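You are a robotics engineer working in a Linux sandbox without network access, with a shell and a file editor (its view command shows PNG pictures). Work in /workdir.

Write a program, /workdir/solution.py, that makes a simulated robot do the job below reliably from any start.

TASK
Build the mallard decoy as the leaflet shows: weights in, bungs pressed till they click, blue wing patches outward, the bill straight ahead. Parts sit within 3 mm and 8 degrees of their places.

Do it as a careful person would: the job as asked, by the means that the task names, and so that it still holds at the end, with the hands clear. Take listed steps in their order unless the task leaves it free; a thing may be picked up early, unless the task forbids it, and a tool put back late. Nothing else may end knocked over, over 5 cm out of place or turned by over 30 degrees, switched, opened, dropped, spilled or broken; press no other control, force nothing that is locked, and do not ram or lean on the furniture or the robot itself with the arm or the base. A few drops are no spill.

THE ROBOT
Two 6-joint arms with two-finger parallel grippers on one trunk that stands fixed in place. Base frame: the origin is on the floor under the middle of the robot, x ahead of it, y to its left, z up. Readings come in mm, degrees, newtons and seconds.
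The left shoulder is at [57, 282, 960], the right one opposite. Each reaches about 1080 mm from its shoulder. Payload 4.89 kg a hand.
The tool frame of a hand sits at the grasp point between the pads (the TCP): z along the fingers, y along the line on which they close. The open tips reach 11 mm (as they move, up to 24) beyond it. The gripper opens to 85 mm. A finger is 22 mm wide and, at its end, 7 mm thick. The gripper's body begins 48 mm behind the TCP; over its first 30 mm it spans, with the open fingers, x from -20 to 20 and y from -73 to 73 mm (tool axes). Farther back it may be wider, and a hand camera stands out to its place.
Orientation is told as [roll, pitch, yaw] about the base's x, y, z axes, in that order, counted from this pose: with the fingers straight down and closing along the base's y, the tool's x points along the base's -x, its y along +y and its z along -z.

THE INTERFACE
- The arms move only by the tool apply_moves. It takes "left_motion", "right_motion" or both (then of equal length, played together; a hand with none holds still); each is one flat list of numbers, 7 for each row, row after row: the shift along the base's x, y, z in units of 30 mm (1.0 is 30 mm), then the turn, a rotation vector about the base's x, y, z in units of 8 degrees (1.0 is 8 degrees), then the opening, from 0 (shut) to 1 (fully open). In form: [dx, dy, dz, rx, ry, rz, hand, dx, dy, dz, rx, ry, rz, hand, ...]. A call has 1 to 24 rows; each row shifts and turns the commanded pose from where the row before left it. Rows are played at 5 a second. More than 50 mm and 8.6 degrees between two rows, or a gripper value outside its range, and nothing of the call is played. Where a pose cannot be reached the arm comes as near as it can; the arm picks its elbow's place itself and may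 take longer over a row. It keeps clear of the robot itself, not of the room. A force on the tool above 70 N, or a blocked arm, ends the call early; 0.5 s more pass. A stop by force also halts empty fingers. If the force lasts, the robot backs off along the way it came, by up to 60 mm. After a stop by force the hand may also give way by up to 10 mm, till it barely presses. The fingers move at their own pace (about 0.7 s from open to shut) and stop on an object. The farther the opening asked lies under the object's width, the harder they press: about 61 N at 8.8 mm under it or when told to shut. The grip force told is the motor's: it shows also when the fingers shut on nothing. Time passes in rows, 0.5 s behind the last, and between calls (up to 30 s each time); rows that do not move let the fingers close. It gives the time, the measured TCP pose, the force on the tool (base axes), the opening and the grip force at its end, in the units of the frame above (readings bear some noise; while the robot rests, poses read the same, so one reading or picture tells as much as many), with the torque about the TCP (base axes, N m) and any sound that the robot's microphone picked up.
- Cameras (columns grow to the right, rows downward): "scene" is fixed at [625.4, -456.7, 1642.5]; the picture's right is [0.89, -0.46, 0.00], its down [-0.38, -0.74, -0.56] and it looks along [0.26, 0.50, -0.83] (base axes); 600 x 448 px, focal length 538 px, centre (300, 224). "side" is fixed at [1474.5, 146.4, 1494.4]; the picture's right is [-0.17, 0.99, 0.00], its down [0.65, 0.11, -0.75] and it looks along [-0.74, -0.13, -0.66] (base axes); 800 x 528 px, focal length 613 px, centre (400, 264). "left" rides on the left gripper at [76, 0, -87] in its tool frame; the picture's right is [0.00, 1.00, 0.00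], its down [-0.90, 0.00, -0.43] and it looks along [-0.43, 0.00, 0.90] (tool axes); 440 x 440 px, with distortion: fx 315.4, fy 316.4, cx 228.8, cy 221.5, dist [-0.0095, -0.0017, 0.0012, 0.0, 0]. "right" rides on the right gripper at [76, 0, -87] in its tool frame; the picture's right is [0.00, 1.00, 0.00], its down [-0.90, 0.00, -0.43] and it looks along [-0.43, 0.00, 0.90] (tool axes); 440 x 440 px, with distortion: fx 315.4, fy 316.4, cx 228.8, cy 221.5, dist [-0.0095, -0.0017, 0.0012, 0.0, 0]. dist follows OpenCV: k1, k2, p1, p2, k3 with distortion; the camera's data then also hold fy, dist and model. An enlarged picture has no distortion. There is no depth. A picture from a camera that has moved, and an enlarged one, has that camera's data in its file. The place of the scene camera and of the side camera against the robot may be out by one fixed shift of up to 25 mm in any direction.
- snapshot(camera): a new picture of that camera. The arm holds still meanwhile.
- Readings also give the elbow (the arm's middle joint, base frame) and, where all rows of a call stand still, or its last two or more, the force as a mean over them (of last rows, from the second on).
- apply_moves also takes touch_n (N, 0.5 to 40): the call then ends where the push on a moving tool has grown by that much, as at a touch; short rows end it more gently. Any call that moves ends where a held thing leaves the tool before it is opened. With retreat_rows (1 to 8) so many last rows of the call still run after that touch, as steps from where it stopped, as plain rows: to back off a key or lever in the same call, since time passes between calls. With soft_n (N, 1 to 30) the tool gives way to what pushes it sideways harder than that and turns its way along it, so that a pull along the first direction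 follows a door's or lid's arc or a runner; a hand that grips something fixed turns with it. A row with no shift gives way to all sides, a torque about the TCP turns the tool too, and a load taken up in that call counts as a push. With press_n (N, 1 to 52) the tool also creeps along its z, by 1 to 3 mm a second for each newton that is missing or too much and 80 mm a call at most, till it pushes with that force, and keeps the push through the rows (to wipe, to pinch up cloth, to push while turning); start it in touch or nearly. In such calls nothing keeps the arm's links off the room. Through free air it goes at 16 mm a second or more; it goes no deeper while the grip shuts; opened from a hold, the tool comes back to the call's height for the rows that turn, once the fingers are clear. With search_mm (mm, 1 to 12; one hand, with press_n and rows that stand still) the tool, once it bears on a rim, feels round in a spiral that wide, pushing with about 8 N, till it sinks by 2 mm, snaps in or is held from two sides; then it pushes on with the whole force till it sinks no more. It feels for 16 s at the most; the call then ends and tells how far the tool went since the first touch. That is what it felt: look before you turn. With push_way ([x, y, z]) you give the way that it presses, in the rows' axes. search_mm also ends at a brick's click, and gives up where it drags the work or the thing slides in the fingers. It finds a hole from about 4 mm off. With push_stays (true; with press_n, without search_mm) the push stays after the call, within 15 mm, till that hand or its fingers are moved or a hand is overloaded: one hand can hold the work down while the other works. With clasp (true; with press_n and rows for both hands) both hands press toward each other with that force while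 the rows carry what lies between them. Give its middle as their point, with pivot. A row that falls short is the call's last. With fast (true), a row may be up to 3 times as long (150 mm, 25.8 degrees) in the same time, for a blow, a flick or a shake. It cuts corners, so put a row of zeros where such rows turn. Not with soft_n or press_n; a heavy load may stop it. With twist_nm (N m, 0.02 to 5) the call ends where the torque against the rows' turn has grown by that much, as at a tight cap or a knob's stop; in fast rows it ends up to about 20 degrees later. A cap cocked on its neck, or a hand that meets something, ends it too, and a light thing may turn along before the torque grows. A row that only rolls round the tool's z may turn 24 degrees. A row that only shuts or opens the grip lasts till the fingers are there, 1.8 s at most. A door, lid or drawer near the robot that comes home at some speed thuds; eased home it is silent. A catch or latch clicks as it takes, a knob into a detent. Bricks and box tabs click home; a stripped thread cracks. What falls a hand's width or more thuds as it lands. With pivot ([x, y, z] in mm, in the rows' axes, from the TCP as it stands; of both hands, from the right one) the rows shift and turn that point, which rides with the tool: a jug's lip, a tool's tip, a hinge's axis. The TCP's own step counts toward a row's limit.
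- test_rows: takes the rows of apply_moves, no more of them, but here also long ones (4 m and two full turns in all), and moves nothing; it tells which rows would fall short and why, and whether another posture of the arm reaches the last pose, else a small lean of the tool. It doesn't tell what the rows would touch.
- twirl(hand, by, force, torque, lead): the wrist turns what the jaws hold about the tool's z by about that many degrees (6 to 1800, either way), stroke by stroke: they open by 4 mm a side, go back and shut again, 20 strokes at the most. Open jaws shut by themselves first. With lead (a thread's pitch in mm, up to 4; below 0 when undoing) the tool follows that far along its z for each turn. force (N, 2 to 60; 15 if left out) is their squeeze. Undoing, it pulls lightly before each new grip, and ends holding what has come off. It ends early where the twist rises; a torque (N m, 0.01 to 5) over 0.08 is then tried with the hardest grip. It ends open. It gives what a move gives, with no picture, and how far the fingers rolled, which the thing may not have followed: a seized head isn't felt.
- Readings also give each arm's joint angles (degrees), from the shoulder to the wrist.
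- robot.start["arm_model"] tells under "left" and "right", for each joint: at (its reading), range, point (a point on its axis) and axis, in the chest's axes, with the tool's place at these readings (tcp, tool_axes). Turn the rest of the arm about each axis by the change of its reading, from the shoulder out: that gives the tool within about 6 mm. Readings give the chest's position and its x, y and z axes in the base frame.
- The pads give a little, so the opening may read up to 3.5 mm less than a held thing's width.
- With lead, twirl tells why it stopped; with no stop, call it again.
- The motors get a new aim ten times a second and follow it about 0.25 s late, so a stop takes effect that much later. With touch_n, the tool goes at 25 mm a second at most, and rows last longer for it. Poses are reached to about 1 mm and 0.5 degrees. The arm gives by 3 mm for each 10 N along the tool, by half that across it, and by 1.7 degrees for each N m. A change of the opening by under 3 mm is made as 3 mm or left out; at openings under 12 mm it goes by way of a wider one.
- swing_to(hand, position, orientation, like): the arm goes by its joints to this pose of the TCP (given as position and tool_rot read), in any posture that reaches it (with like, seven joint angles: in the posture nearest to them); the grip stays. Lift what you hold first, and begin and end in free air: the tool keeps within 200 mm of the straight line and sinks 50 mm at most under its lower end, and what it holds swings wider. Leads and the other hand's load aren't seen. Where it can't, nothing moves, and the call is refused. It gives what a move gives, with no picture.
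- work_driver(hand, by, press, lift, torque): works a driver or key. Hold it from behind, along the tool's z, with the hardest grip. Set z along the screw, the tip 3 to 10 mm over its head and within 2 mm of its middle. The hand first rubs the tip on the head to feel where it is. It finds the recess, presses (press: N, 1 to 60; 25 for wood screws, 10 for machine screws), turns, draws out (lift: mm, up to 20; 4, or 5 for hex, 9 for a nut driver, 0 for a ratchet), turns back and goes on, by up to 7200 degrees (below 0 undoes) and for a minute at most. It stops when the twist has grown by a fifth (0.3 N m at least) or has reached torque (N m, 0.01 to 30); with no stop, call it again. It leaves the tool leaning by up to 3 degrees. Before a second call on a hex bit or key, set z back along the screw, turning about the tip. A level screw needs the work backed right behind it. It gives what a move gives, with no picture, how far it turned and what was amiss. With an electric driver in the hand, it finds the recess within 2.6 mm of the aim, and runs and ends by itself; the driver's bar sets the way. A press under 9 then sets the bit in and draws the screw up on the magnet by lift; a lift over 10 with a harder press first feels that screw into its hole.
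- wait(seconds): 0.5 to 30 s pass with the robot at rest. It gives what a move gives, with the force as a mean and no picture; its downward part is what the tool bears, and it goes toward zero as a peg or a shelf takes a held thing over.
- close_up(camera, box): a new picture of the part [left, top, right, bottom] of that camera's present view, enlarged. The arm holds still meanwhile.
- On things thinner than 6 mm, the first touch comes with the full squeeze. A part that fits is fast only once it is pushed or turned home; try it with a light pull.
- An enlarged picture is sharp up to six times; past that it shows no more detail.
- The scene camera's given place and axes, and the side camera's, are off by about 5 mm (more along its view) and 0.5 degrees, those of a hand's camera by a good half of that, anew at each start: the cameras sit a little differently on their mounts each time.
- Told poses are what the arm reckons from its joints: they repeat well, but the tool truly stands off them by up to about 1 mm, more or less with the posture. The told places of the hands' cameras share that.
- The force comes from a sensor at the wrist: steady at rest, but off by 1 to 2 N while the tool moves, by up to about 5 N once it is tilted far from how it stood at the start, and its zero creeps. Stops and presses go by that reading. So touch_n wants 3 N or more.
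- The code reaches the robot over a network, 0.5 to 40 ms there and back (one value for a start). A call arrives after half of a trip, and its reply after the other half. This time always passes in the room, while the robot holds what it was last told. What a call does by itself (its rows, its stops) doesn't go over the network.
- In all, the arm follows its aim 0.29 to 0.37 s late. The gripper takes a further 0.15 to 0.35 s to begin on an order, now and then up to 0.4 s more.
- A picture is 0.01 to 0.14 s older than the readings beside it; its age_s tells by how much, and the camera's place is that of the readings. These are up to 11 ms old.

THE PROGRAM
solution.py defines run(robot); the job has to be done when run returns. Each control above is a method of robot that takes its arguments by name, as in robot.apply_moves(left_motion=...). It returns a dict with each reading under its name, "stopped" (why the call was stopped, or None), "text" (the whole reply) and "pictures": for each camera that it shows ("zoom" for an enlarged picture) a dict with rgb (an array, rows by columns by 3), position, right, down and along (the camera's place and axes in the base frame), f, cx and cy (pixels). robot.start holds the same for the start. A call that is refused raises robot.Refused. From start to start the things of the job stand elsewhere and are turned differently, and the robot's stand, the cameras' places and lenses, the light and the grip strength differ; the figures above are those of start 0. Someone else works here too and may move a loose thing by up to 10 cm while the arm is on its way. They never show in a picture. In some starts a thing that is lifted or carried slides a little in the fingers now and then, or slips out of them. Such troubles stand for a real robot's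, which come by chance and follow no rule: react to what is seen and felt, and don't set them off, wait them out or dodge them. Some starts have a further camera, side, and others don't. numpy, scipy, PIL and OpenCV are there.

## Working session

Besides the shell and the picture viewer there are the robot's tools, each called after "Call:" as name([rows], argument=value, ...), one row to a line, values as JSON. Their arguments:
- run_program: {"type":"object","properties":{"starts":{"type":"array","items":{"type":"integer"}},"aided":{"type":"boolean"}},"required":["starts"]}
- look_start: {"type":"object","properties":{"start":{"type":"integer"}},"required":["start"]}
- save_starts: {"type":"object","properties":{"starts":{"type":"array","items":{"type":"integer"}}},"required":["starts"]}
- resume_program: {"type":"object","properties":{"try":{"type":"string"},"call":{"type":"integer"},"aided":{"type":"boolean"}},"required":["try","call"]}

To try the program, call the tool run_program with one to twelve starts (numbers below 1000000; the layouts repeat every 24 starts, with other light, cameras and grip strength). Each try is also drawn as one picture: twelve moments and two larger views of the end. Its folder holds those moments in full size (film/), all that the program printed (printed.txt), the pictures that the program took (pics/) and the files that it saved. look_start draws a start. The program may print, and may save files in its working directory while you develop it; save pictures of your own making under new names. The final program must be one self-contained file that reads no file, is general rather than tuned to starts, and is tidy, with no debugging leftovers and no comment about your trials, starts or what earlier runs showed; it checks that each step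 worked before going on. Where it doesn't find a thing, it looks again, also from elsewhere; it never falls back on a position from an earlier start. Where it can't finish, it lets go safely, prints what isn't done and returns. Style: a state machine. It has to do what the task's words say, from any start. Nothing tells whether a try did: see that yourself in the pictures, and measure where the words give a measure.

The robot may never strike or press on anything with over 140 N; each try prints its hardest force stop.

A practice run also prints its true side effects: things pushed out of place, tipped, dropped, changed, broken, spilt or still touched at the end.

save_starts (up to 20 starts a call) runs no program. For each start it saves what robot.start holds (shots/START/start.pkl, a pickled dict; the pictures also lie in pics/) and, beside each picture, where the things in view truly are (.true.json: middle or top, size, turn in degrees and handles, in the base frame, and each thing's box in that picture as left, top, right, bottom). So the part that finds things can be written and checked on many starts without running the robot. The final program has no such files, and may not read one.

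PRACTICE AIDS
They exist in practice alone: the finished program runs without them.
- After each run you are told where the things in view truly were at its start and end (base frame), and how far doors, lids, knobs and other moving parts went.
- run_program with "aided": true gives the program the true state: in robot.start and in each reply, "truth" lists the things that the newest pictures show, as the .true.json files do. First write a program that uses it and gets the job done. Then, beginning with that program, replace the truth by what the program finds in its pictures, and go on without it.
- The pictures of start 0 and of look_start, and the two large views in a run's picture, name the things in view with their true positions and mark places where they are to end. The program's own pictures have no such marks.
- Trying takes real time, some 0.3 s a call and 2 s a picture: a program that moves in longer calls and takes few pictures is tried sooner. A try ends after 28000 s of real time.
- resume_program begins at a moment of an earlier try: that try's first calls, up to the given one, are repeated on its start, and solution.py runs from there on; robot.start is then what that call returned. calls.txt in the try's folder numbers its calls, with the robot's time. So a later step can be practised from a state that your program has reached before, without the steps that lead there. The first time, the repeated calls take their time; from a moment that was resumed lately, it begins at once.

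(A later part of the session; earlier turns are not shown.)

```bash
cd /workdir; cat src/02b* src/03*
```

```text
# ---------------------------------------------------------------------------------- the job

@dataclass(eq=False)
class Kind:
    """A kind of thing and, for a part, how it is held."""
    name: str
    shape: Shape
    is_round: bool = False
    width: float = 0.0          # between the pads
    pinch: tuple = (0, 0, 0)    # the point between the pads
    floor: float = 0.0          # the fingers stay above this height
    skew: float = 0.0           # the pads close along y turned by this angle
    shallower: tuple = (0,)     # where room is short, the fingers may stay higher by so much


BODY = Kind("body", body_shape())
BLOCK = Kind("dowel block", block_shape())
WEIGHT = Kind("weight", weight_shape(), True, 17.6, (0, 0, 25), 17)
BUNG = Kind("bung", bung_shape(), True, 24, (0, 0, 14.5), 10.5)
TAIL = Kind("tail", tail_shape(), False, 50, (-2.5, 0, 7.5), 2)
LEFT_WING = Kind("left wing", wing_shape(1), False, 41.2, (-4, 0, 8.8), 2, 1.3)
RIGHT_WING = Kind("right wing", wing_shape(-1), False, 41.2, (-4, 0, 8.8), 2, -1.3)
DOWEL = Kind("dowel", dowel_shape(), True, 12, (0, 0, 42), 32)
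RING = Kind("ring", ring_shape(), True, 41, (0, 0, 5.5), 1.8)
HEAD = Kind("head", head_shape(), False, 44.4, (8.5, 0, 35), 22, 0, (0, 4, 8))


@dataclass(eq=False)
class Step:
    """A part and its seat on the body; the heights are those of the part's underside."""
    kind: Kind
    place: tuple
    meets: float        # here it meets the rim or the peg
    let_go: float       # here the fingers let go of it
    home: float         # here it ends
    tight: bool = False
    clicks: bool = False

    def seat(self, height=None):
        return shift(*self.place, self.home if height is None else height)

    def is_met(self, where):
        """Tells whether a part with this pose on the body sits as it should."""
        off = inv(self.seat()) @ where
        middle = self.kind.shape.middle
        angle = tilt(off) if self.kind.is_round else norm(untwist(off)[3:])
        return norm(moved(off, middle) - middle) < 2.2 and off[2, 3] < (1.3 if self.tight else 2) and angle < 5


STEPS = ([Step(WEIGHT, bore, DECK, DECK - 12, DECK - 41) for bore in BORES]
         + [Step(BUNG, bore, DECK, DECK - 9, DECK - 9, tight=True, clicks=True) for bore in BORES]
         + [Step(TAIL, (TAIL_X, 0), DECK + 10, DECK, DECK),
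            Step(LEFT_WING, BORES[0], DECK + 10, DECK, DECK),
            Step(RIGHT_WING, BORES[1], DECK + 10, DECK, DECK),
            Step(DOWEL, (NECK_X, 0), DECK, DECK - 22, DECK - 22, tight=True),
            Step(RING, (NECK_X, 0), DECK + 28, DECK, DECK),
            Step(HEAD, (NECK_X, 0), DECK + 28, DECK + 9, DECK + 9)])


@lru_cache(maxsize=None)
def assembly(steps):
    """The body's shape with the parts of these steps in their seats."""
    solids, lines = list(BODY.shape.solids), list(BODY.shape.lines)
    for step in steps:
        solids += [moved(step.seat(), solid) for solid in step.kind.shape.solids]
        lines += [moved(step.seat(), line) for line in step.kind.shape.lines]
    return Shape(solids, lines, slack=0.3, spacing=20)


@dataclass(eq=False)
class Thing:
    kind: Kind
    pose: np.ndarray

    def points(self):
        return moved(self.pose, self.kind.shape.points)

    def middle(self):
        return moved(self.pose, self.kind.shape.middle)


# ---------------------------------------------------------------------------------- measuring

NOMINAL_MOUNT = pose([[0, -0.9027, -0.4303], [1, 0, 0], [0, -0.4303, 0.9027]], (76.5, 0, -87))
DRAWS = np.random.default_rng(0).normal(size=(4000, 6)) * np.linspace(0, 1.3, 4000)[:, None] ** 0.3


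class View:
    """An undistorted picture from a hand's camera, and what of the robot is in its way."""

    def __init__(self, picture, camera, in_the_way=()):
        self.image = cv2.GaussianBlur(picture["rgb"].astype(np.float32), (0, 0), 0.5)
        self.focal = picture["f"]
        self.centre = np.array([picture["cx"], picture["cy"]]) - 0.5
        self.camera, self.eye, self.in_the_way = camera, camera[:3, 3], list(in_the_way)

    def pixels(self, points):
        local = (points - self.eye) @ self.camera[:3, :3]
        return local[..., :2] / np.maximum(local[..., 2:], 1) * self.focal + self.centre

    def frames(self, points, border=3):
        pixels = self.pixels(points)
        return np.all((pixels > border) & (pixels < np.array(self.image.shape[1::-1]) - 1 - border), -1)

    def shows(self, points, others=()):
        """Which points lie in the picture and are hidden neither by the robot nor by the others."""
        shown = self.frames(points)
        for shape, where in self.in_the_way + list(others):
            back = inv(where)
            eye, local = moved(back, self.eye), moved(back, points)
            near = shown & (norm(np.cross(shape.middle - eye, unit(local - eye)), axis=1) < shape.radius + 2)
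            if near.any():
                shown[near] = ~shape.hides(eye, local[near], slack=-0.8)
        return shown

    def read(self, image, points):
        """An image's values at the points, which come as rows by columns."""
        pixels = self.pixels(points).astype(np.float32)
        return cv2.remap(image, pixels[..., 0], pixels[..., 1], cv2.INTER_LINEAR,
                         borderMode=cv2.BORDER_REPLICATE)


class Scan:
    """The edges that a view shows across the outline expected of a shape."""

    def __init__(self, view, shape, where, pivot, reach, others):
        self.pixel = norm(moved(where, shape.middle) - view.eye) / view.focal
        points, directions = shape.edges(moved(inv(where), view.eye), self.pixel)
        points, directions = moved(where, points), directions @ where[:3, :3].T
        shown = view.shows(points, others)
        self.points, rays = points[shown], unit(points[shown] - view.eye)
        across = unit(np.cross(rays, directions[shown]))
        lever = np.radians(np.cross(self.points - pivot[:3, 3], across))
        self.rates = np.c_[across @ pivot[:3, :3], lever @ pivot[:3, :3]]
        self.step = self.pixel / 2
        self.half = int(reach / self.step) + 6
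        if not shown.any():
            return
        offsets = np.arange(-self.half - 2, self.half + 3)[:, None] * self.step
        lines = self.points[:, None] + across[:, None] * offsets
        along = np.cross(across, rays)[:, None] * self.pixel
        colours = sum(view.read(view.image, lines + k * along) for k in (-1.3, 0, 1.3)) / 3
        self.slope = norm(colours[:, 4:] - colours[:, :-4], axis=2)
        peaks = (self.slope >= np.roll(self.slope, 1, 1)) & (self.slope > np.roll(self.slope, -1, 1))
        peaks[:, [0, -1]] = False
        self.strength = np.maximum(self.slope - 0.7 * cv2.blur(self.slope, (13, 1)), 0) * peaks

    def votes(self, steps, blur):
        """How much of the outline would lie on edges after each of the small steps."""
        width = max(blur / self.step, 1)
        spread = cv2.GaussianBlur(np.minimum(self.strength / 10, 1) ** 2, (int(width * 5) | 1, 1), width)
        spread = np.minimum(spread * width * 2.5, 1)
        spread -= 0.5 * spread.mean(1, keepdims=True)
        spread[:, [0, -1]] = 0
        columns = np.clip(np.rint(self.rates @ steps.T / self.step) + self.half, 0, 2 * self.half)
        return np.take_along_axis(spread, columns.astype(int), 1).sum(0)

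    def nearest(self, blur):
        """For each point the offset to its likeliest edge, and the trust in that edge."""
        offsets = np.arange(-self.half, self.half + 1) * self.step
        liking = np.sqrt(self.strength) * np.exp(-0.5 * (offsets / max(blur, self.pixel)) ** 2)
        rows, best = np.arange(len(liking)), np.clip(liking.argmax(1), 1, 2 * self.half - 1)
        before, at, after = (self.slope[rows, best + k] for k in (-1, 0, 1))
        fraction = np.clip(0.5 * (before - after) / np.minimum(before - 2 * at + after, -1e-6), -1, 1)
        return offsets[best] + fraction * self.step, np.minimum(self.strength[rows, best] / 10, 1) ** 2


@dataclass
class Fit:
    """A measured pose, the share of the visible outline that lies on edges, and its length."""
    pose: np.ndarray
    support: float = 0.0
    count: int = 0


def fit_outline(sights, guess, doubt, pivot=None, others=()):
    """Fits a pose to (view, shape) pairs.

    The doubt tells how far the guess may be off along and about the axes of the pivot; those of the
    base, placed in the guess's origin, if there is none.
    """
    pivot = shift(*guess[:3, 3]) if pivot is None else pivot
    doubt = np.asarray(doubt, float) + 1e-3
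    span = max(doubt[:3].max(), np.radians(doubt[3:].max()) * min(sights[0][1].radius, 80) * 0.7)
    change = np.zeros(6)

    def placed():
        return pivot @ twist(change) @ inv(pivot) @ guess

    def scans(reach):
        about = pivot @ shift(*change[:3])
        made = [Scan(view, shape, placed(), about, reach, others) for view, shape in sights]
        return [scan for scan in made if len(scan.points)]

    share = 1.0
    while share * span > 0.5:
        steps, found = DRAWS * doubt * share, scans(3 * share * span)
        if not found:
            return Fit(guess)
        votes = sum(scan.votes(steps, max(share * span / 5, 0.25)) for scan in found)
        votes /= sum(len(scan.points) for scan in found)
        change += steps[np.argmax(votes - 0.006 * np.sum(((change + steps) / doubt) ** 2, 1))]
        share *= 0.45
    for blur in (0.8, 0.5, 0.35):
        found = scans(2.5 * blur)
        if not found:
            return Fit(guess)
        rates = np.concatenate([scan.rates for scan in found])
        offsets, trust = np.concatenate([scan.nearest(blur) for scan in found], 1)
        pixel = np.concatenate([np.full(len(scan.points), scan.pixel) for scan in found])
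        noise, step = np.maximum(0.35 * blur, 0.4 * pixel), np.zeros(6)
        for _ in range(6):
            weights = trust / (1 + ((offsets - rates @ step) / noise) ** 2) ** 2 / (2.5 * noise) ** 2
            step = np.linalg.solve(rates.T @ (rates * weights[:, None]) + np.diag(doubt ** -2),
                                   rates.T @ (weights * offsets) - change / doubt ** 2)
        change += step
    on_edge = (trust > 0.15) & (np.abs(offsets - rates @ step) < np.maximum(0.3, 0.8 * pixel))
    return Fit(placed(), on_edge.mean(), len(on_edge))
```

```bash
cd /workdir; cat src/05* 
```

```text
# ---------------------------------------------------------------------------------- the arms

SHOULDER = np.array([60.0, 420.0, 960.0])
SIDESTEP, UPPER_ARM, FOREARM, WRIST, HAND = 134.0, 425.0, 392.0, 100.0, 242.0
STRETCH, LINK_RADIUS = 809.0, 50
JOINT_RANGE = np.array([(-165, -85, 5, -55, 15, -170), (165, 105, 155, 262, 165, 170)])
FULLY_OPEN = 85.0
UP, DOWN = np.array([0.0, 0.0, 1.0]), [0, 0, -1]


class Arm:
    """One arm: its kinematics, its last readings and its camera."""

    def __init__(self, robot, name):
        self.robot, self.name, self.side = robot, name, 1 if name == "left" else -1
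        self.shoulder = SHOULDER * (1, self.side, 1)
        self.lens = robot.start["pictures"][name]
        self.told_mount = self.mount = NOMINAL_MOUNT
        self.parking = shift(450, 450 * self.side, 1080) @ FINGERS_DOWN
        self.load = None    # the part in the fingers, posed in the tool frame
        self.clicks = 0
        self.unloaded = 0.0    # the upward force that was read before the last touch
        self.read(robot.start)
        self.order = min(self.opening, FULLY_OPEN)

    def read(self, reply):
        self.reply = reply  # dev
        self.stopped = reply["stopped"]
        self.clicks += any(line.startswith("heard") and ("snap" in line or "click" in line)
                           for line in reply["text"].splitlines())
        self.pose = shift(*reply[f"{self.name}_position"]) @ turn(*reply[f"{self.name}_tool_rot"]) @ FINGERS_DOWN
        self.opening = reply[f"{self.name}_grip_width"]
        self.force = np.array(reply[f"{self.name}_ft_force"])

    def wrist(self, tools):
        """For tool poses: the wrist's middle, the shoulder's swing and the wrist's two cross axes."""
        middle = tools[..., :3, 3] - HAND * tools[..., :3, 2]
        x, y, _ = np.moveaxis(middle - self.shoulder, -1, 0)
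        swing = np.arctan2(y, x) + self.side * np.arcsin(SIDESTEP / np.maximum(np.hypot(x, y), SIDESTEP))
        aside = vectors(-np.sin(swing), np.cos(swing), 0)
        return middle, swing, aside, unit(np.cross(tools[..., :3, 2], aside))

    def joints(self, tools):
        """The six joint angles for tool poses, and how far the two long links have to stretch."""
        x, y, z, _ = np.moveaxis(tools[..., :3, :], -1, 0)
        middle, swing, aside, link = self.wrist(tools)
        ahead, end = np.cross(aside, UP), middle - WRIST * link - self.shoulder
        out, high = np.sum(end * ahead, -1), end[..., 2]
        stretch = np.hypot(out, high)
        bend = (stretch ** 2 - UPPER_ARM ** 2 - FOREARM ** 2) / (2 * UPPER_ARM * FOREARM)
        elbow = np.arccos(np.clip(bend, -1, 1))
        lift = np.arctan2(out, high) - np.arctan2(FOREARM * np.sin(elbow), UPPER_ARM + FOREARM * np.cos(elbow))
        nod = lift + elbow + np.pi / 2 - np.arctan2(np.sum(link * ahead, -1), link[..., 2])
        lean = np.pi / 2 + self.side * np.arcsin(np.clip(np.sum(z * aside, -1), -1, 1))
        roll = -self.side * np.arctan2(np.sum(y * link, -1), -np.sum(x * link, -1))
        return np.degrees(np.stack([-self.side * swing, lift, elbow, nod, lean, roll], -1)), stretch

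    def links(self, tools):
        """Points along the middle of the wrist and the forearm."""
        middle, _, aside, link = self.wrist(tools)
        corner = middle - WRIST * link
        end = corner + self.side * SIDESTEP * aside
        back = unit(self.shoulder - end)
        return np.stack([middle, (middle + corner) / 2, corner, (corner + end) / 2, end]
                        + [end + back * length for length in (60, 120, 180)], -2)

    def tool_at(self, joints):
        swing, lift, elbow, nod, lean, roll = joints
        return (shift(*self.shoulder) @ turn(z=-self.side * swing) @ shift(y=-self.side * SIDESTEP)
                @ turn(y=lift) @ shift(z=UPPER_ARM) @ turn(y=elbow) @ shift(z=FOREARM)
                @ turn(y=-nod) @ shift(x=WRIST) @ turn(x=self.side * (lean - 90)) @ FINGERS_DOWN
                @ turn(z=-self.side * roll) @ shift(z=HAND))

    def strain(self, tools):
        """A cost that grows toward the limits of the arm and is infinite beyond them."""
        joints, stretch = self.joints(tools)
        inside = np.all((joints > JOINT_RANGE[0]) & (joints < JOINT_RANGE[1]), -1) & (stretch < STRETCH)
        cost = (np.maximum(stretch - STRETCH + 30, 0) / 22) ** 2 + (np.maximum(np.abs(joints[..., 5]) - 150, 0) / 15) ** 2
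        return np.where(inside, cost, np.inf)

    def on_raster(self, goal):
        """The arm goes by whole millimetres and half degrees; this is the nearest such goal."""
        way = np.rint(goal[:3, 3] - self.pose[:3, 3])
        spin = twist(np.r_[0, 0, 0, np.rint(2 * untwist(goal @ inv(self.pose))[3:]) / 2])
        return pose((spin @ self.pose)[:3, :3], self.pose[:3, 3] + way)

    def move(self, *poses, opening=None, rest=1, pace=40.0, **guard):
        """Moves on straight lines through the poses; tells whether it got to the end."""
        self.order = self.order if opening is None else float(np.clip(opening, 0, FULLY_OPEN))
        steps, last = [], self.pose
        for goal in map(self.on_raster, poses):
            step = np.r_[goal[:3, 3] - last[:3, 3], untwist(goal @ inv(last))[3:]]
            count = int(max(norm(step[:3]) / pace, norm(step[3:]) / 8)) + 1
            steps += [step / count / (30, 30, 30, 8, 8, 8)] * count
            last = goal
        rows = [[*step, self.order / FULLY_OPEN] for step in steps + [np.zeros(6)] * rest]
        for first in range(0, len(rows), 24):
            motion = np.ravel(rows[first:first + 24]).tolist()
            self.read(self.robot.apply_moves(**{f"{self.name}_motion": motion}, **guard))
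            if self.stopped:
                return False
        return True

    def lower(self, depth, force=6):
        """Goes gently down; tells whether it touched something."""
        self.unloaded = self.force[2]
        return not self.move(shift(z=-depth) @ self.pose, pace=3, touch_n=force, rest=0)

    def press(self, forces, depth):
        """Pushes down with one force after the other, giving way to the sides, till a click is heard
        or the tool stands still at about that depth; then eases off."""
        clicks, floor = self.clicks, self.pose[2, 3] - depth
        for force in forces:
            before = self.pose[2, 3]
            self.move(rest=6, press_n=force, push_way=DOWN, soft_n=1.5)
            note(f"press {force}: F {self.force} above floor {self.pose[2, 3] - floor:.1f} {self.stopped}")  # dev
            if self.clicks > clicks or self.stopped or before - 0.4 < self.pose[2, 3] < floor + 1:
                break
        self.ease()

    def feel_for_hole(self):
        self.move(rest=4, press_n=12, push_way=DOWN, search_mm=3)
        note(f"search: F {self.force} {self.stopped} {[l for l in self.reply['text'].splitlines() if not l.startswith(('left', 'right', 'chest', 'time'))]}")  # dev
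        self.ease()

    def ease(self):
        self.move(rest=8, press_n=float(np.clip(self.unloaded + 3, 1, 10)), push_way=DOWN, soft_n=1.5)

    def picture(self, box):
        reply = self.robot.close_up(camera=self.name, box=[int(round(edge)) for edge in box])
        picture = reply["pictures"]["zoom"]
        axes = np.transpose([picture["right"], picture["down"], picture["along"]])
        return picture, pose(Rotation.from_matrix(axes).as_matrix(), picture["position"])

    def box_around(self, points):
        """The square of the camera's picture that holds the points."""
        lens, size = self.lens, len(self.lens["rgb"])
        local = moved(inv(self.pose @ self.mount), points)
        pixels = local[:, :2] / np.maximum(local[:, 2:], 1) * lens["f"] + (lens["cx"], lens["cy"])
        low, high = np.clip(pixels.min(0), 0, size), np.clip(pixels.max(0), 0, size)
        half = np.clip((high - low).max() / 2, size / 10, size / 2)
        middle = np.clip((low + high) / 2, half, size - half)
        return [*(middle - half), *(middle + half)]

    def look(self, points=None, margin=8.0):
        """A view of the points, enlarged as far as they allow, or of all that the camera sees."""
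        size = len(self.lens["rgb"])
        box = [0, 0, size, size]
        if points is not None:
            box = self.box_around(np.concatenate([points + step for step in margin * np.r_[np.eye(3), -np.eye(3)]]))
        picture, told = self.picture(box)
        self.pose = mean_pose([self.pose, told @ inv(self.told_mount)])
        return View(picture, self.pose @ self.mount, [(hand_shape(round(self.opening)), self.pose)])

    def carried(self):
        return Thing(self.load.kind, self.pose @ self.load.pose)

    def points(self):
        """The hand and its load, in the tool frame."""
        hand = hand_points(max(self.opening, self.order))
        return np.r_[hand, self.load.points()] if self.load else hand

    def calibrate(self):
        """Finds how the camera truly sits on the gripper, from the finger pads in its pictures."""
        pictures, mounts = [], []
        for opening, sides in ((10, [0]), (42, [-1, 1]), (FULLY_OPEN, [-1, 1])):
            self.move(opening=opening, rest=3)
            for side in sides:
                middle = np.array([0, side * (self.opening / 2 + 3), finger_tip(self.opening) - 14])
                picture, told = self.picture(self.box_around(moved(self.pose, middle + 28 * np.r_[np.eye(3), -np.eye(3)])))
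                pictures.append((picture, pads_shape(self.opening)))
                mounts.append(inv(self.pose) @ told)
        self.told_mount = mean_pose(mounts)
        sights = [(View(picture, self.told_mount), pads) for picture, pads in pictures]
        fit = fit_outline(sights, np.eye(4), (2.5, 2.5, 2.5, 0.15, 0.15, 0.15), self.told_mount)
        self.mount = inv(fit.pose) @ self.told_mount
        return fit.support > 0.6
```

```bash
cd /workdir; cat src/06* 
```

```text
# ---------------------------------------------------------------------------------- planning

MAP_CORNER, MAP_SIZE = np.array([450.0, -800.0]), (900, 1600)    # in cells of 1 mm
PICK_SWEEP, RELEASE_SWEEP = 10, 6    # the fingers open so much wider than the part
APPROACH = 50.0                      # the last stretch down is straight
REGRIP_COST = 7.0


def cells(points):
    index = np.clip(np.rint(points[..., :2] - MAP_CORNER), 0, np.array(MAP_SIZE) - 1).astype(int)
    return index[..., 0], index[..., 1]


def disc(radius):
    return cv2.getStructuringElement(cv2.MORPH_ELLIPSE, (2 * radius + 1,) * 2)


class Relief:
    """How high things stand over each spot of the table, widened by more and more."""

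    def __init__(self, ground, things):
        heights = ground.copy()
        for thing in things:
            points = thing.points()
            np.maximum.at(heights, cells(points), points[:, 2].astype(np.float32))
        self.tight = cv2.morphologyEx(cv2.dilate(heights, disc(2)), cv2.MORPH_CLOSE, disc(2))
        self.roomy = cv2.dilate(heights, disc(7))
        self.broad = cv2.dilate(self.roomy, np.ones((2 * LINK_RADIUS - 19,) * 2, np.uint8))

    def crowding(self, tools, points):
        """A cost for hands that stand close to something; infinite for those that touch it."""
        behind = points[:, 2].max() - points[:, 2]
        costs = [np.zeros(0)]
        for first in range(0, len(tools), 100):
            spread = moved(tools[first:first + 100], points)
            at, heights = cells(spread), spread[..., 2] - 1.2
            room = (heights - self.tight[at] - 0.01 * behind).min(1)
            spare = (heights - self.roomy[at] - 0.07 * behind).min(1)
            costs.append(np.where(room > 0, np.clip(-spare / 3, 0, 3), np.inf))
        return np.concatenate(costs)

    def strikes(self, links):
        return np.any(links[..., 2] - LINK_RADIUS < self.broad[cells(links)], -1)


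@dataclass
class Grips:
    """Ways to hold a part: tool poses in its frame, the widths between the pads, and costs."""
    tools: np.ndarray
    widths: np.ndarray
    costs: np.ndarray

    def __getitem__(self, which):
        return Grips(self.tools[which], self.widths[which], self.costs[which])


def pad_points(opening):
    x, z = pad_outline(opening).T
    return np.concatenate([vectors(x, side * (opening / 2 + depth), z) for side in (1, -1) for depth in (0, 6.7)])


def bite(kind, tools):
    """Where pads that close at these tool poses meet a part: the middle between them, the width,
    and the angle by which their push is off the part's faces."""
    near = norm(kind.shape.points - kind.pinch, axis=1) < 45
    x, y, z = np.moveaxis(moved(inv(tools), kind.shape.points[near]), -1, 0)
    normals = kind.shape.normals[near] @ tools[:, :3, :3]
    beyond = z - finger_tip(kind.width)
    in_reach = (np.abs(x) < 13) & (beyond < 1.5)
    on_pad = np.hypot(np.maximum(np.abs(x) - 6, 0), np.maximum(beyond + 5, 0)) < 3.8
    contacts, faces, spoilt = [], [], False
    for side in (1, -1):
        outmost = np.where(on_pad, side * y, -99).max(1, keepdims=True)
        touching = on_pad & (side * y > outmost - 0.3)
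        spoilt |= np.any(in_reach & (side * y > outmost + 2), 1) | (touching.sum(1) == 0)
        contacts.append(np.stack([(v * touching).sum(1) for v in (x, y, z)], -1)
                        / np.maximum(touching.sum(1, keepdims=True), 1))
        faces.append(side * unit((normals * touching[..., None]).sum(1)))
    line = contacts[0] - contacts[1]
    square = np.min([np.sum(unit(line) * face, -1) for face in faces + [(0, 1, 0)]], 0)
    slant = np.where(spoilt, 90, np.degrees(np.arccos(np.clip(square, -1, 1))))
    return (contacts[0] + contacts[1])[:, 1] / 2, line[:, 1], slant


@lru_cache(maxsize=None)
def grips(kind):
    """The ways to hold an upright part."""
    swivels = [0] if kind.is_round else [back + aside for back in (0, 180) for aside in (-24, -12, 0, 12, 24)]
    rolls = (-5, 0, 5) if kind.is_round else (-30, -22, -15, -10, -5, 0, 5, 10, 15, 22, 30)
    pads, found = pad_points(kind.width), []
    for swivel, roll in product(swivels, rolls):
        tools, costs = [], []
        for pitch, higher in product(range(-45, 46, 5), kind.shallower):
            tool = (shift(*kind.pinch) @ turn(x=roll, z=swivel + kind.skew) @ turn(y=pitch) @ FINGERS_DOWN
                    @ shift(x=np.clip(pitch / 8, -4, 4)))
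            lowest = moved(tool, pads)[:, 2].min()
            tools.append(tool @ shift(z=(kind.floor + higher - lowest) / tool[2, 2]))
            costs.append((pitch / 20) ** 2 + (roll / (2.5 if kind.is_round else 5)) ** 2 + higher / 2
                         + (min(swivel % 180, -swivel % 180) / 6) ** 2)
        middles, widths, slants = bite(kind, np.array(tools))
        found += [(tool @ shift(y=middle), width, cost + (max(slant - 8, 0) / 5) ** 2)
                  for tool, middle, width, slant, cost in zip(tools, middles, widths, slants, costs) if slant < 22]
    return Grips(*map(np.array, zip(*found)))


def spins(count):
    return np.array([turn(z=angle) for angle in np.arange(count) * 360 / count])


def likenesses(kind):
    """The turns that leave a kind of part as it was."""
    return spins(24 if kind.is_round else 1)


def stance_costs(arms, relief, parts, held, sweep):
    """What it costs to come down to a part: for each arm, each pose of the part and each grip."""
    tools = parts[:, None] @ held.tools
    costs = np.array([np.where(relief.strikes(arm.links(tools)), np.inf,
                               arm.strain(tools) + arm.strain(shift(z=APPROACH) @ tools) / 2) for arm in arms])
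    widths = np.rint(held.widths / 2) * 2
    for width in np.unique(widths):
        which = np.isfinite(costs).any(0) & (widths == width)
        costs[:, which] += relief.crowding(tools[which], hand_points(width, sweep))
    return costs


@dataclass
class Plan:
    """An arm takes a part with a grip and brings it to the goal: its seat, or a spot to regrip it."""
    arm: Arm
    part: Thing
    grip: np.ndarray
    width: float
    goal: np.ndarray
    final: bool
    cost: float


class World:
    """What is known of the table."""

    def __init__(self, table):
        self.table = table
        self.ground = np.full(MAP_SIZE, table, np.float32)    # the table and what must stay on it
        self.body = None
        self.loose = []
        self.seated = {}    # for each step that is done, its part's pose on the body

    def things(self, *without):
        """All things but the named ones; a seated part is named by its step."""
        fitted = [Thing(step.kind, self.body.pose @ where) for step, where in self.seated.items() if step not in without]
        return [thing for thing in [self.body] + self.loose if thing and thing not in without] + fitted

    def blockers(self, *without):
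        return [(thing.kind.shape, thing.pose) for thing in self.things(*without)]

    def relief(self, *without):
        return Relief(self.ground, self.things(*without))

    def ceiling(self):
        """Above this height the hand and its load travel freely."""
        return max([self.table + 75] + [thing.points()[:, 2].max() for thing in self.things()]) + 25

    def free_spots(self, part):
        """Upright poses on the clearest spots of the table that both arms reach."""
        clear = cv2.distanceTransform((self.relief(part).tight < self.table + 1).astype(np.uint8), cv2.DIST_L2, 3)
        grid = vectors(*np.meshgrid(np.arange(690, 931, 20), np.arange(-300, 301, 20)), self.table).reshape(-1, 3)
        room = clear[cells(grid)] - part.kind.shape.radius
        liking = np.minimum(room, 50) - np.abs(grid[:, 1]) / 12 - np.abs(grid[:, 0] - 740) / 12
        spots = []
        for index in np.argsort(-liking):
            if room[index] > 12 and len(spots) < 5 and all(norm(grid[index] - spot) > 70 for spot in spots):
                spots.append(grid[index])
        centred = shift(*-part.kind.shape.middle[:2])
        return np.array([shift(*spot) @ spin @ centred for spot in spots for spin in spins(12)]).reshape(-1, 4, 4)


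def plan_transfer(world, part, step, arms, held=None):
    """The cheapest way to bring a part to its seat, or None.  A part in the hand comes with its arm
    and its grip."""
    kind, relief = part.kind, world.relief(part)
    slack = shift(z=1.5 if held else 0)
    seats = slack @ world.body.pose @ step.seat(step.let_go) @ likenesses(kind)
    if held:
        spun, choice = np.eye(4)[None], held[1]
        taking = np.array([[[0.0 if arm is held[0] else np.inf]] for arm in arms])
    else:
        spun, choice = likenesses(kind), grips(kind)
        taking = stance_costs(arms, relief, part.pose @ spun, choice, PICK_SWEEP) + choice.costs
        hand = hand_points(kind.width + PICK_SWEEP)
        hand = hand[hand[:, 2] < finger_tip(kind.width) - 38]
        taking += Relief(world.ground - 10, [part]).crowding(part.pose @ choice.tools, hand)
    order = np.argsort(taking.min((0, 1)))
    taking, choice = taking[..., order], choice[order]

    def cheapest(goals, giving, final):
        total = taking.min(1)[:, None, :giving.shape[2]] + giving
        arm, goal, grip = np.unravel_index(total.argmin(), total.shape)
        spin = spun[taking[arm, :, grip].argmin()]
        return Plan(arms[arm], part, spin @ choice.tools[grip], choice.widths[grip], goals[goal] @ inv(spin),
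                    final, total.min())

    best = cheapest(seats, stance_costs(arms, relief, seats, choice, RELEASE_SWEEP) + choice.costs / 2, True)
    spots = world.free_spots(part) if best.cost > taking.min() + REGRIP_COST else []
    if len(spots):
        seating = stance_costs(arms, relief, seats, grips(kind), RELEASE_SWEEP).min(1) + 1.5 * grips(kind).costs
        good = np.unique(np.argsort(seating)[:, :12])
        again = stance_costs(arms, relief, spots, grips(kind)[good], PICK_SWEEP) + seating[:, None, good]
        giving = stance_costs(arms, relief, slack @ spots, choice[:20], PICK_SWEEP) + again.min((0, 2))[:, None]
        best = min(best, cheapest(spots, giving + REGRIP_COST, False), key=lambda plan: plan.cost)
    return best if np.isfinite(best.cost) else None


def plan_press(world, part, step, arms):
    """The arm, and the pose in the part's frame, for pressing on it with shut finger tips."""
    top = part.kind.shape.points[:, 2].max()
    pitches = np.arange(-45, 46, 5)
    tools = np.array([shift(z=top + 4.9) @ turn(y=pitch) @ FINGERS_DOWN
                      @ shift(x=6.08 * np.sign(pitch), z=4.9 - finger_tip(0)) for pitch in pitches])
    seats = world.body.pose @ step.seat(step.let_go) @ spins(24)
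    costs = stance_costs(arms, world.relief(part), seats, Grips(tools, 0 * pitches, 0 * pitches), 0) + np.abs(pitches) / 10
    arm, spin, tool = np.unravel_index(costs.argmin(), costs.shape)
    return (arms[arm], spins(24)[spin] @ tools[tool]) if np.isfinite(costs.min()) else None


def way_out(tool):
    """Two poses that take open fingers clear of a part: along their pads, then straight up."""
    near = shift(*20 * unit(UP - tool[:3, 1] * tool[2, 1])) @ tool
    return near, shift(z=APPROACH - 20) @ near


def route(world, arm, goal):
    """Poses that lead the hand and its load over everything on the table to the goal."""
    relief, ceiling, points = world.relief(), world.ceiling(), arm.points()

    def clear(tool):
        return np.isfinite(arm.strain(tool) + relief.crowding(tool[None], points)[0])

    def raised(tool):
        tool = shift(z=max(ceiling - moved(tool, points)[:, 2].min(), 0)) @ tool
        inward = shift(*5 * unit((arm.shoulder - tool[:3, 3]) * (1, 1, 0)))
        for _ in range(60):
            if clear(tool):
                break
            tool = inward @ tool
        return tool

    step = untwist(inv(arm.pose) @ goal)
    straight = [arm.pose @ twist(step * share) for share in (0.25, 0.5, 0.75)]
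    if norm(step[:3]) < 40 and norm(step[3:]) < 20 and all(map(clear, straight)):
        return [goal]
    first, last = (arm.joints(raised(tool))[0] for tool in (arm.pose, goal))
    count = int(np.abs(last - first).max() / 7) + 2
    return [raised(arm.tool_at(joints)) for joints in np.linspace(first, last, count)] + [goal]
```

```bash
cd /workdir; cat src/07*; cat dev/lib.py dev/aid.py dev/hooks.py dev/resume.sh dev/show.py
```

```text
# ---------------------------------------------------------------------------------- the state machine

class State(Enum):
    CALIBRATE = auto()
    SURVEY = auto()
    PLAN = auto()
    FETCH = auto()
    GRASP = auto()
    CARRY = auto()
    SET_DOWN = auto()
    ALIGN = auto()
    SEAT = auto()
    CHECK = auto()
    PRESS = auto()
    INSPECT = auto()
    FINISH = auto()
    GIVE_UP = auto()
    END = auto()


MOST_VISITS = 8    # to any one state within one step
LIGHT_PUSH, FIRM_PUSH = [12], [12, 24, 32, 40, 46, 52, 52]
SQUARE_ON = pose([[0, -1, 0], [-1, 0, 0], [0, 0, -1]])    # a camera that looks straight down


class Builder:
    """Each state is the method of its name, and returns the next state."""

    def __init__(self, robot):
        self.robot = robot
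        self.arms = [Arm(robot, "left"), Arm(robot, "right")]
        self.world = World(740.0)
        self.steps = list(STEPS)    # those that are still to do
        self.job = None             # the plan that is being carried out
        self.arm = None             # the arm at work
        self.placed = None          # the part that was last left on its seat
        self.needs_click = False
        self.visits = Counter()

    def run(self, state=State.CALIBRATE):
        while state is not State.END:
            self.visits[len(self.steps), state] += 1
            if self.visits[len(self.steps), state] > MOST_VISITS:
                state = State.GIVE_UP
            note(f"== {state.name} {self.steps[0].kind.name if self.steps else ''}", self)  # dev
            state = getattr(self, state.name.lower())()

    # ------------------------------------------------------------------ moves and looks

    def travel(self, arm, goal, opening=None):
        for other in self.arms:
            if other is not arm and apart(other.pose, other.parking)[0] > 20:
                other.move(*route(self.world, other, other.parking))
        self.arm = arm
        return arm.move(*route(self.world, arm, goal), opening=opening, rest=2)

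    def holds(self):
        if self.arm.load and self.arm.opening < self.job.width - 6:
            note(f"LOST: {self.arm.opening} at {self.arm.pose[:3, 3]}")  # dev
            self.arm.load = None
        return self.arm.load is not None

    def let_go(self):
        """Opens the fingers and takes them clear; returns the part as it was left."""
        arm = self.arm
        part, arm.load = arm.carried(), None
        arm.move(opening=arm.opening + RELEASE_SWEEP, rest=2)
        arm.move(*way_out(arm.pose), pace=15, rest=2)
        return part

    def look_at_seat(self, reach):
        arm, seat = self.arm, self.world.body.pose @ self.steps[0].seat(DECK)
        around_seat = moved(seat, circle(reach, 0))
        return arm.look(np.r_[around_seat, arm.carried().points()] if arm.load else around_seat)

    def measure_load(self, view):
        """Fits the held part, also where it has slid in the fingers."""
        arm, part = self.arm, self.arm.carried()
        pivot = arm.pose @ shift(z=finger_tip(arm.opening) - 6)
        snug, slid = (fit_outline([(view, part.kind.shape)], part.pose, doubt, pivot, self.world.blockers())
                      for doubt in ((0.5, 0.4, 0.5, 1.0, 1.0, 1.5), (3, 0.5, 3, 3, 10, 4)))
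        fit = slid if slid.support > snug.support + 0.1 else snug
        note(f"load: snug {snug.support:.2f} {untwist(inv(pivot) @ snug.pose @ inv(part.pose) @ pivot)} slid {slid.support:.2f} {untwist(inv(pivot) @ slid.pose @ inv(part.pose) @ pivot)} n {fit.count}", view=view, fit=(part.kind, fit.pose, self.world.blockers()))  # dev
        arm.load.pose = inv(arm.pose) @ fit.pose

    def measure_body(self, view, doubt, *others):
        """Fits the body, with the parts that sit fast in it; tells whether it is there."""
        body, fast = self.world.body, tuple(step for step in self.world.seated if step.tight)
        others = self.world.blockers(body, *fast) + [(thing.kind.shape, thing.pose) for thing in others]
        guess = shift(*body.pose[:2, 3], self.world.table) @ turn(z=heading(body.pose))
        pivot = guess @ (self.steps[0].seat(DECK) if self.steps else shift(z=DECK))
        fit = fit_outline([(view, assembly(fast))], guess, (doubt, doubt, 0.5, 0.1, 0.1, doubt / 2), pivot, others)
        note(f"body: {fit.support:.2f} n {fit.count} {untwist(inv(pivot) @ fit.pose @ inv(guess) @ pivot)}", view=view, fit=(BODY, fit.pose, others))  # dev
        if fit.support > 0.45:
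            body.pose = fit.pose
        return fit.support > 0.45

    def measure_seated(self, view, step, guess):
        """The pose on the body of a part that should be near the guess, or None."""
        body, kind = self.world.body.pose, step.kind
        doubt = (0.7, 0.7, 1.5, 1, 1, 0) if kind.is_round else (1, 1, 1.5, 1, 1, 3)
        fit = fit_outline([(view, kind.shape)], body @ guess, doubt, None, self.world.blockers(step))
        note(f"seated: {fit.support:.2f} n {fit.count} {untwist(inv(body @ step.seat()) @ fit.pose)}", view=view, fit=(kind, fit.pose, self.world.blockers(step)))  # dev
        return inv(body) @ fit.pose if fit.support > 0.4 and fit.count > 10 else None

    def over_seat(self, height):
        """The tool pose that holds the load over its seat, its underside at this height."""
        arm, body = self.arm, self.world.body.pose
        spin = heading(inv(body) @ arm.carried().pose) if arm.load.kind.is_round else 0
        return body @ self.steps[0].seat(height) @ turn(z=spin) @ inv(arm.load.pose)

    def load_height(self):
        return (inv(self.world.body.pose) @ self.arm.carried().pose)[2, 3]

    # ------------------------------------------------------------------ states

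    def calibrate(self):
        for arm in self.arms:
            ok = arm.calibrate()
            note(f"calibrated {ok} {untwist(inv(arm.told_mount) @ arm.mount)} told {untwist(inv(NOMINAL_MOUNT) @ arm.told_mount)}")  # dev
        return State.SURVEY

    def survey(self):
        views = []
        for arm in self.arms:
            for y, spin in ((400, -8), (230, -18), (60, -30)):
                camera = shift(860, arm.side * y, 1190) @ turn(z=arm.side * spin) @ SQUARE_ON
                self.travel(arm, camera @ inv(arm.mount), None if arm.load else FULLY_OPEN)
                views.append(arm.look())
                note("survey", view=views[-1])  # dev
        aided_survey(self)  # dev
        self.arm = self.job.arm if self.job else self.arm
        return State.CARRY if self.arm.load else State.PLAN

    def plan(self):
        if not self.steps:
            return State.INSPECT
        step = self.steps[0]
        plans = [plan_transfer(self.world, part, step, self.arms) for part in self.world.loose if part.kind is step.kind]
        plans = [plan for plan in plans if plan]
        if not plans:
            return State.SURVEY
        self.job = min(plans, key=lambda plan: plan.cost)
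        note(f"plan {self.job.arm.name} final {self.job.final} cost {self.job.cost:.1f} part {untwist(self.job.part.pose)} grip {untwist(self.job.grip @ inv(FINGERS_DOWN))}")  # dev
        return State.FETCH

    def fetch(self):
        arm, part = self.job.arm, self.job.part
        self.travel(arm, way_out(part.pose @ self.job.grip)[1], self.job.width + PICK_SWEEP)
        view = arm.look(part.points(), margin=14)
        doubt = (5, 5, 1.5, 0.2, 0.2, 0 if part.kind.is_round else 5)
        fit = fit_outline([(view, part.kind.shape)], part.pose, doubt, shift(*part.middle()), self.world.blockers(part))
        note(f"fetch: {fit.support:.2f} n {fit.count} {untwist(inv(part.pose) @ fit.pose)}", view=view, fit=(part.kind, fit.pose, self.world.blockers(part)))  # dev
        if fit.support < 0.45:
            return State.SURVEY
        distance, angle = apart(part.pose, fit.pose)
        part.pose = fit.pose
        return State.PLAN if distance > 4 or angle > 4 else State.GRASP

    def grasp(self):
        arm, part = self.arm, self.job.part
        tool = part.pose @ self.job.grip
        near, hover = way_out(tool)
        if arm.move(hover, near, tool, pace=10, touch_n=6, rest=2):
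            note(f"at grasp: off {untwist(inv(tool) @ arm.pose)} force {arm.force}")  # dev
            grip = inv(part.pose) @ arm.pose
            arm.move(opening=0)
            note(f"shut: {arm.opening} of {self.job.width:.1f} force {arm.force} {untwist(inv(tool) @ arm.pose)}")  # dev
            if abs(arm.opening - self.job.width) < 3.5:
                self.world.loose.remove(part)
                arm.load = Thing(part.kind, inv(grip))
                arm.move(shift(z=APPROACH) @ arm.pose, pace=15, rest=2)
                return State.CARRY
            arm.move(opening=self.job.width + PICK_SWEEP)
        note(f"grasp failed: {arm.stopped}")  # dev
        arm.move(*way_out(arm.pose), pace=15)
        return State.PLAN

    def carry(self):
        arm, step = self.arm, self.steps[0]
        if not self.holds():
            return State.SURVEY
        self.measure_load(arm.look(arm.carried().points()))
        grip = Grips(inv(arm.load.pose)[None], np.array([arm.opening]), np.zeros(1))
        plan = plan_transfer(self.world, arm.carried(), step, self.arms, (arm, grip))
        if not plan:
            return State.GIVE_UP
        self.job = plan
        lift = step.meets - step.let_go + 35 if plan.final else 35
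        self.travel(arm, shift(z=lift) @ plan.goal @ plan.grip)
        note(f"carried: {arm.stopped} {arm.opening}")  # dev
        if not self.holds():
            return State.SURVEY
        return State.ALIGN if plan.final else State.SET_DOWN

    def set_down(self):
        arm, goal = self.arm, self.job.goal @ self.job.grip @ self.arm.load.pose
        self.measure_load(arm.look(arm.carried().points()))
        arm.move(shift(z=15) @ goal @ inv(arm.load.pose), pace=15, rest=2)
        touched = arm.lower(20, 4)
        note(f"set down: {touched} {untwist(arm.carried().pose)}")  # dev
        if not self.holds():
            return State.SURVEY
        self.world.loose.append(self.let_go())
        return State.PLAN

    def align(self):
        arm, step, held = self.arm, self.steps[0], self.arm.load.pose
        view = arm.look()
        self.measure_load(view)
        if not self.measure_body(view, 4, arm.carried()):
            return State.SURVEY
        for _ in range(3):
            distance, angle = apart(held, arm.load.pose)
            if distance > 3 or angle > 5:
                return State.CARRY
            arm.move(self.over_seat(step.meets + 7), pace=15, rest=2)
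            if not self.holds():
                return State.SURVEY
            view = self.look_at_seat(45)
            self.measure_load(view)
            if not self.measure_body(view, 1, arm.carried()):
                return State.SURVEY
            distance, angle = apart(arm.pose, self.over_seat(step.meets + 7))
            note(f"align off {distance:.2f} {angle:.2f}")  # dev
            if distance < 1.5 and angle < 2:
                return State.SEAT
        return State.CARRY

    def seat(self):
        arm, step, clicks = self.arm, self.steps[0], self.arm.clicks
        arm.move(self.over_seat(step.meets + 3), rest=2)
        note(f"over: {untwist(inv(self.world.body.pose @ step.seat(DECK)) @ arm.carried().pose)}")  # dev
        touched = arm.lower(self.load_height() - step.let_go + 2.5)
        note(f"seat: touched {touched} height {self.load_height() - DECK:.2f} want {step.let_go - DECK:.1f} F {arm.force}")  # dev
        if not self.holds():
            return State.SURVEY
        if self.load_height() > step.let_go + 1.2:
            arm.press(LIGHT_PUSH, 0)
        if self.load_height() > step.meets - 1:
            arm.feel_for_hole()
        if step.tight and self.load_height() < step.meets - 1 and arm.clicks == clicks:
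            arm.press(FIRM_PUSH[1:], np.inf if step.clicks else self.load_height() - step.let_go)
        if not self.holds():
            return State.SURVEY
        view = self.look_at_seat(45)
        self.measure_load(view)
        found = self.measure_body(view, 1, arm.carried())
        note(f"seated at {untwist(inv(self.world.body.pose @ step.seat(DECK)) @ arm.carried().pose)}")  # dev
        if not found or self.load_height() > (step.meets - 3 if step.tight else step.let_go + 2):
            arm.move(shift(z=step.meets + 20 - self.load_height()) @ arm.pose, pace=10)
            return State.CARRY if found else State.SURVEY
        self.placed = self.let_go()
        self.needs_click = step.clicks and arm.clicks == clicks
        return State.CHECK

    def check(self):
        step = self.steps[0]
        view = self.look_at_seat(70)
        left_at = inv(self.world.body.pose) @ self.placed.pose
        if not self.measure_body(view, 1.5, self.placed):
            return State.SURVEY
        where = self.measure_seated(view, step, step.seat(left_at[2, 3] if step.tight else None))
        if where is None:
            return State.SURVEY
        self.placed.pose = self.world.body.pose @ where
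        if step.is_met(where) and not self.needs_click:
            self.world.seated[self.steps.pop(0)] = where
            return State.PLAN
        if step.tight:
            return State.PRESS
        self.world.loose.append(self.placed)
        return State.PLAN

    def press(self):
        step, part = self.steps[0], self.placed
        height = (inv(self.world.body.pose) @ part.pose)[2, 3]
        self.world.loose.append(part)
        plan = plan_press(self.world, part, step, self.arms)
        if not plan:
            return State.GIVE_UP
        arm, tool = plan
        self.travel(arm, self.world.body.pose @ step.seat(height + 35) @ tool, 0)
        self.world.loose.remove(part)
        if not self.measure_body(self.look_at_seat(70), 2, part):
            return State.SURVEY
        arm.move(self.world.body.pose @ step.seat(height + 5) @ tool, pace=15, rest=2)
        arm.lower(height - step.home + 8)
        arm.press(FIRM_PUSH, np.inf)
        part.pose = self.world.body.pose @ step.seat((inv(self.world.body.pose) @ arm.pose @ inv(tool))[2, 3])
        note(f"pressed to {untwist(inv(self.world.body.pose @ step.seat(DECK)) @ arm.pose @ inv(tool))}")  # dev
        self.needs_click = False
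        arm.move(shift(z=APPROACH) @ arm.pose, opening=40, pace=15, rest=2)
        return State.CHECK

    def inspect(self):
        body = self.world.body
        arm = self.arms[0] if body.pose[1, 3] > 0 else self.arms[1]
        camera = shift(*body.pose[:2, 3], self.world.table + 400) @ turn(z=-25 * arm.side) @ SQUARE_ON
        self.travel(arm, camera @ inv(arm.mount), FULLY_OPEN)
        view = arm.look(body.points(), margin=25)
        self.measure_body(view, 2)
        for step in STEPS:
            if not step.kind.is_round:
                where = self.measure_seated(view, step, self.world.seated[step])
                note(f"{step.kind.name}: {where is not None and step.is_met(where)}")  # dev
        return State.FINISH

    def finish(self):
        for arm in self.arms:
            self.travel(arm, arm.parking)
        print("The decoy is built.")
        return State.END

    def give_up(self):
        print("Not done:", ", ".join(step.kind.name for step in self.steps))
        return State.END


def run(robot):
    Builder(robot).run()
import glob,pickle,time,sys
for _f in sorted(glob.glob('/workdir/src/0[1-8]*.py')): exec(compile(open(_f).read(),_f,'exec'))
sys.path.insert(0,'/workdir/dev')
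from mont import mont
np.set_printoptions(precision=2,suppress=True,linewidth=200)
def overlay(view,shape,where,others=(),k=2,im=None):
    if im is None: im=cv2.resize(np.clip(view.image,0,255).astype(np.uint8),None,fx=k,fy=k,interpolation=cv2.INTER_CUBIC)
    sc=Scan(view,shape,where,where,1,others)
    if len(sc.points):
        o,t=sc.nearest(.35)
        for u,a,b in zip(view.pixels(sc.points),o,t):
            cv2.circle(im,tuple((((u+.5)*k-.5)*16).astype(int).tolist()),22,(0,255,0) if b>.15 and abs(a)<max(.3,.8*sc.pixel) else (255,0,0),-1,cv2.LINE_AA,4)
    return im
NAMES={'decoy body':(BODY,(0,0,0)),'dowel block':(BLOCK,(0,0,0)),'ballast weight':(WEIGHT,(0,0,0)),'wooden bung':(BUNG,(0,0,0)),'decoy tail':(TAIL,(17.7,0,0)),'left wing':(LEFT_WING,(26.92,.33,0)),'right wing':(RIGHT_WING,(26.92,-.33,0)),'neck dowel':(DOWEL,(0,0,0)),'neck ring':(RING,(0,0,0)),'decoy head':(HEAD,(-30,0,0))}
def true_things(truth):
    out=[]
    for t in truth:
        if t['name'] in NAMES:
            k,o=NAMES[t['name']]; out.append(Thing(k,shift(t['centre'][0],t['centre'][1],t['foot_top_z'][0])@turn(z=t['yaw'])@shift(*o)))
    return out
def true_leaflet(truth,ground):
    for t in truth:
        if t['name']=='decoy leaflet':
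            P=vectors(*np.meshgrid(np.arange(MAP_SIZE[0])+MAP_CORNER[0],np.arange(MAP_SIZE[1])+MAP_CORNER[1],indexing='ij'),0)
            L=moved(inv(shift(*t['centre'][:2])@turn(z=t['yaw']+90)),P.reshape(-1,3)).reshape(P.shape)
            ground+=np.where(np.abs(L[...,1])<205,np.clip((L[...,0]+85)*2.7,0,270),0).astype(np.float32)


# dev hooks
import pickle, time, traceback
np.set_printoptions(precision=2, suppress=True, linewidth=200)
RECORDS, LAST = [], {'truth': [], 'calls': 0, 'time': 0, 'all': {}}
class Spy:
    def __init__(s, robot): s.r = robot; s.start = robot.start; s.Refused = robot.Refused
    def __getattr__(s, name):
        def call(**k):
            r = getattr(s.r, name)(**k); LAST['calls'] += 1; LAST['time'] = r.get('time_s', LAST['time'])
            if r.get('pictures'): LAST['truth'] = r.get('truth') or []; LAST['picture'] = list(r['pictures'].values())[0]
            if r.get('stopped') and 'as much as was asked' not in r['stopped']: print('      !! stopped:', r['stopped'])
            for line in r['text'].split('\n'):
                if any(w in line.lower() for w in ('sound', 'click', 'thud', 'heard')): print('      ~~', line[:300])
            return r
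        return call
def note(text, builder=None, view=None, fit=None):
    if builder: STATES.setdefault(LAST['calls'], (text.split()[1], freeze(builder)))
    if builder: text += f"   [call {LAST['calls']} t {LAST['time']} cpu {time.process_time():.0f}]"
    if view is not None:
        p = LAST['picture']
        RECORDS.append(dict(text=text, call=LAST['calls'], png=cv2.imencode('.png', p['rgb'])[1], f=p['f'], cx=p['cx'], cy=p['cy'], camera=view.camera, tool=view.in_the_way[0][1],
            opening=[a.opening for a in LAST['builder'].arms if np.allclose(a.pose, view.in_the_way[0][1], atol=30)][0], truth=LAST['truth'],
            fit=fit and (fit[0].name, fit[1], [([k.name for k in ALL if k.shape is s][0], w) for s, w in (fit[2] if len(fit) > 2 else [])])))
        text = f"#{len(RECORDS) - 1} " + text
    print(text if builder else '    ' + text, flush=True)
ALL = (BODY, BLOCK, WEIGHT, BUNG, TAIL, LEFT_WING, RIGHT_WING, DOWEL, RING, HEAD)
def aided_survey(b):
    seen = []
    for r in RECORDS[-6:][::-1]:
        for t in r['truth']:
            if not any(t['name'] == o['name'] and norm(np.subtract(t['centre'], o['centre'])) < 5 for o in seen): seen.append(t)
    for t in seen:
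        if t['tilt'] > 3 and t['name'] in NAMES: print('    TILTED', t); raise RuntimeError('tilted')
    things = true_things(seen); w = b.world
    w.body = [t for t in things if t.kind is BODY][0]
    w.loose = [t for t in things if t.kind is not BODY and not any(st.kind is t.kind and norm((inv(w.body.pose) @ t.pose)[:2, 3] - st.place) < 4 for st in w.seated) and (t.kind is BLOCK or any(s.kind is t.kind for s in b.steps))]
    w.ground[:] = 740; true_leaflet(seen, w.ground)
import io, zlib, base64
STATES = {}
def _known(spy):
    d = {('k', k.name): k for k in ALL}; d.update({('s', i): s for i, s in enumerate(STEPS)}); d[('r', 0)] = spy
    d.update({('c', c.__name__): c for c in (Arm, World, Thing, Plan, Builder, State)})
    return d
def freeze(b):
    ids = {id(v): k for k, v in _known(b.robot).items()}; f = io.BytesIO()
    class P(pickle.Pickler):
        def persistent_id(s, o): return ids.get(id(o))
        def reducer_override(s, o):
            if type(o) is State: return getattr, (State, o.name)
            if type(o) is dict or isinstance(o, type): return NotImplemented
            return NotImplemented
    for a in b.arms: a.reply = {k: v for k, v in a.reply.items() if k != 'pictures'}; a.lens = dict(a.lens, rgb=np.zeros((440, 1)))
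    P(f).dump(b); return zlib.compress(f.getvalue(), 1)
def thaw(blob, spy):
    d = _known(spy)
    class U(pickle.Unpickler):
        def persistent_load(s, k): return d[tuple(k)]
    return U(io.BytesIO(zlib.decompress(blob))).load()
RESUME = None
def experiment(b): return None
def run(robot):
    spy = Spy(robot)
    try:
        if RESUME:
            b = thaw(base64.b64decode(RESUME[2]), spy); LAST['builder'] = b; LAST['calls'] = RESUME[0]; b.visits.clear()
            state = experiment(b) or State[RESUME[1]]
            b.run(state)
        else:
            b = LAST['builder'] = Builder(spy); b.run()
    except Exception: print(traceback.format_exc())
    finally: pickle.dump(RECORDS, open('records.pkl', 'wb')); pickle.dump(STATES, open('states.pkl', 'wb'))
#!/bin/bash
# resume.sh RUN CALL [extra]
cd /workdir; dev/build.sh dev $3
python3 - <<PY
import pickle,base64,glob
S=pickle.load(open(glob.glob('runs/*$1')[-1]+'/states.pkl','rb')); n,b=S[$2]
open('solution.py','a').write(f"\nRESUME = ($2, {n!r}, {base64.b64encode(b)!r})\n"); print(n,len(b))
PY
# show.py RUN i j k ... : overlays of records
exec(open('/workdir/dev/lib.py').read())
ALL = {k.name:k for k in (BODY, BLOCK, WEIGHT, BUNG, TAIL, LEFT_WING, RIGHT_WING, DOWEL, RING, HEAD)}
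def view_of(r):
    return View(dict(rgb=cv2.imdecode(r['png'],1),f=r['f'],cx=r['cx'],cy=r['cy']),r['camera'],[(hand_shape(round(r['opening'])),r['tool'])])
def load(run): return pickle.load(open(glob.glob(f'/workdir/runs/*{run}')[-1]+'/records.pkl','rb'))
if __name__=='__main__':
    R=load(sys.argv[1]); ims=[]; labs=[]
    for a in sys.argv[2:]:
        r=R[int(a.rstrip('r'))]; v=view_of(r)
        ims.append(overlay(v,ALL[r['fit'][0]].shape,r['fit'][1],[(ALL[n].shape,w) for n,w in r['fit'][2]]) if r['fit'] and a[-1]!='r' else v.image.astype(np.uint8)); labs.append(a+' '+r['text'][:40])
    mont(ims,'/tmp/m.png',min(len(ims),3 if len(ims) in (5,6,9) else 4),600 if len(ims)<7 else 480,labs)
```

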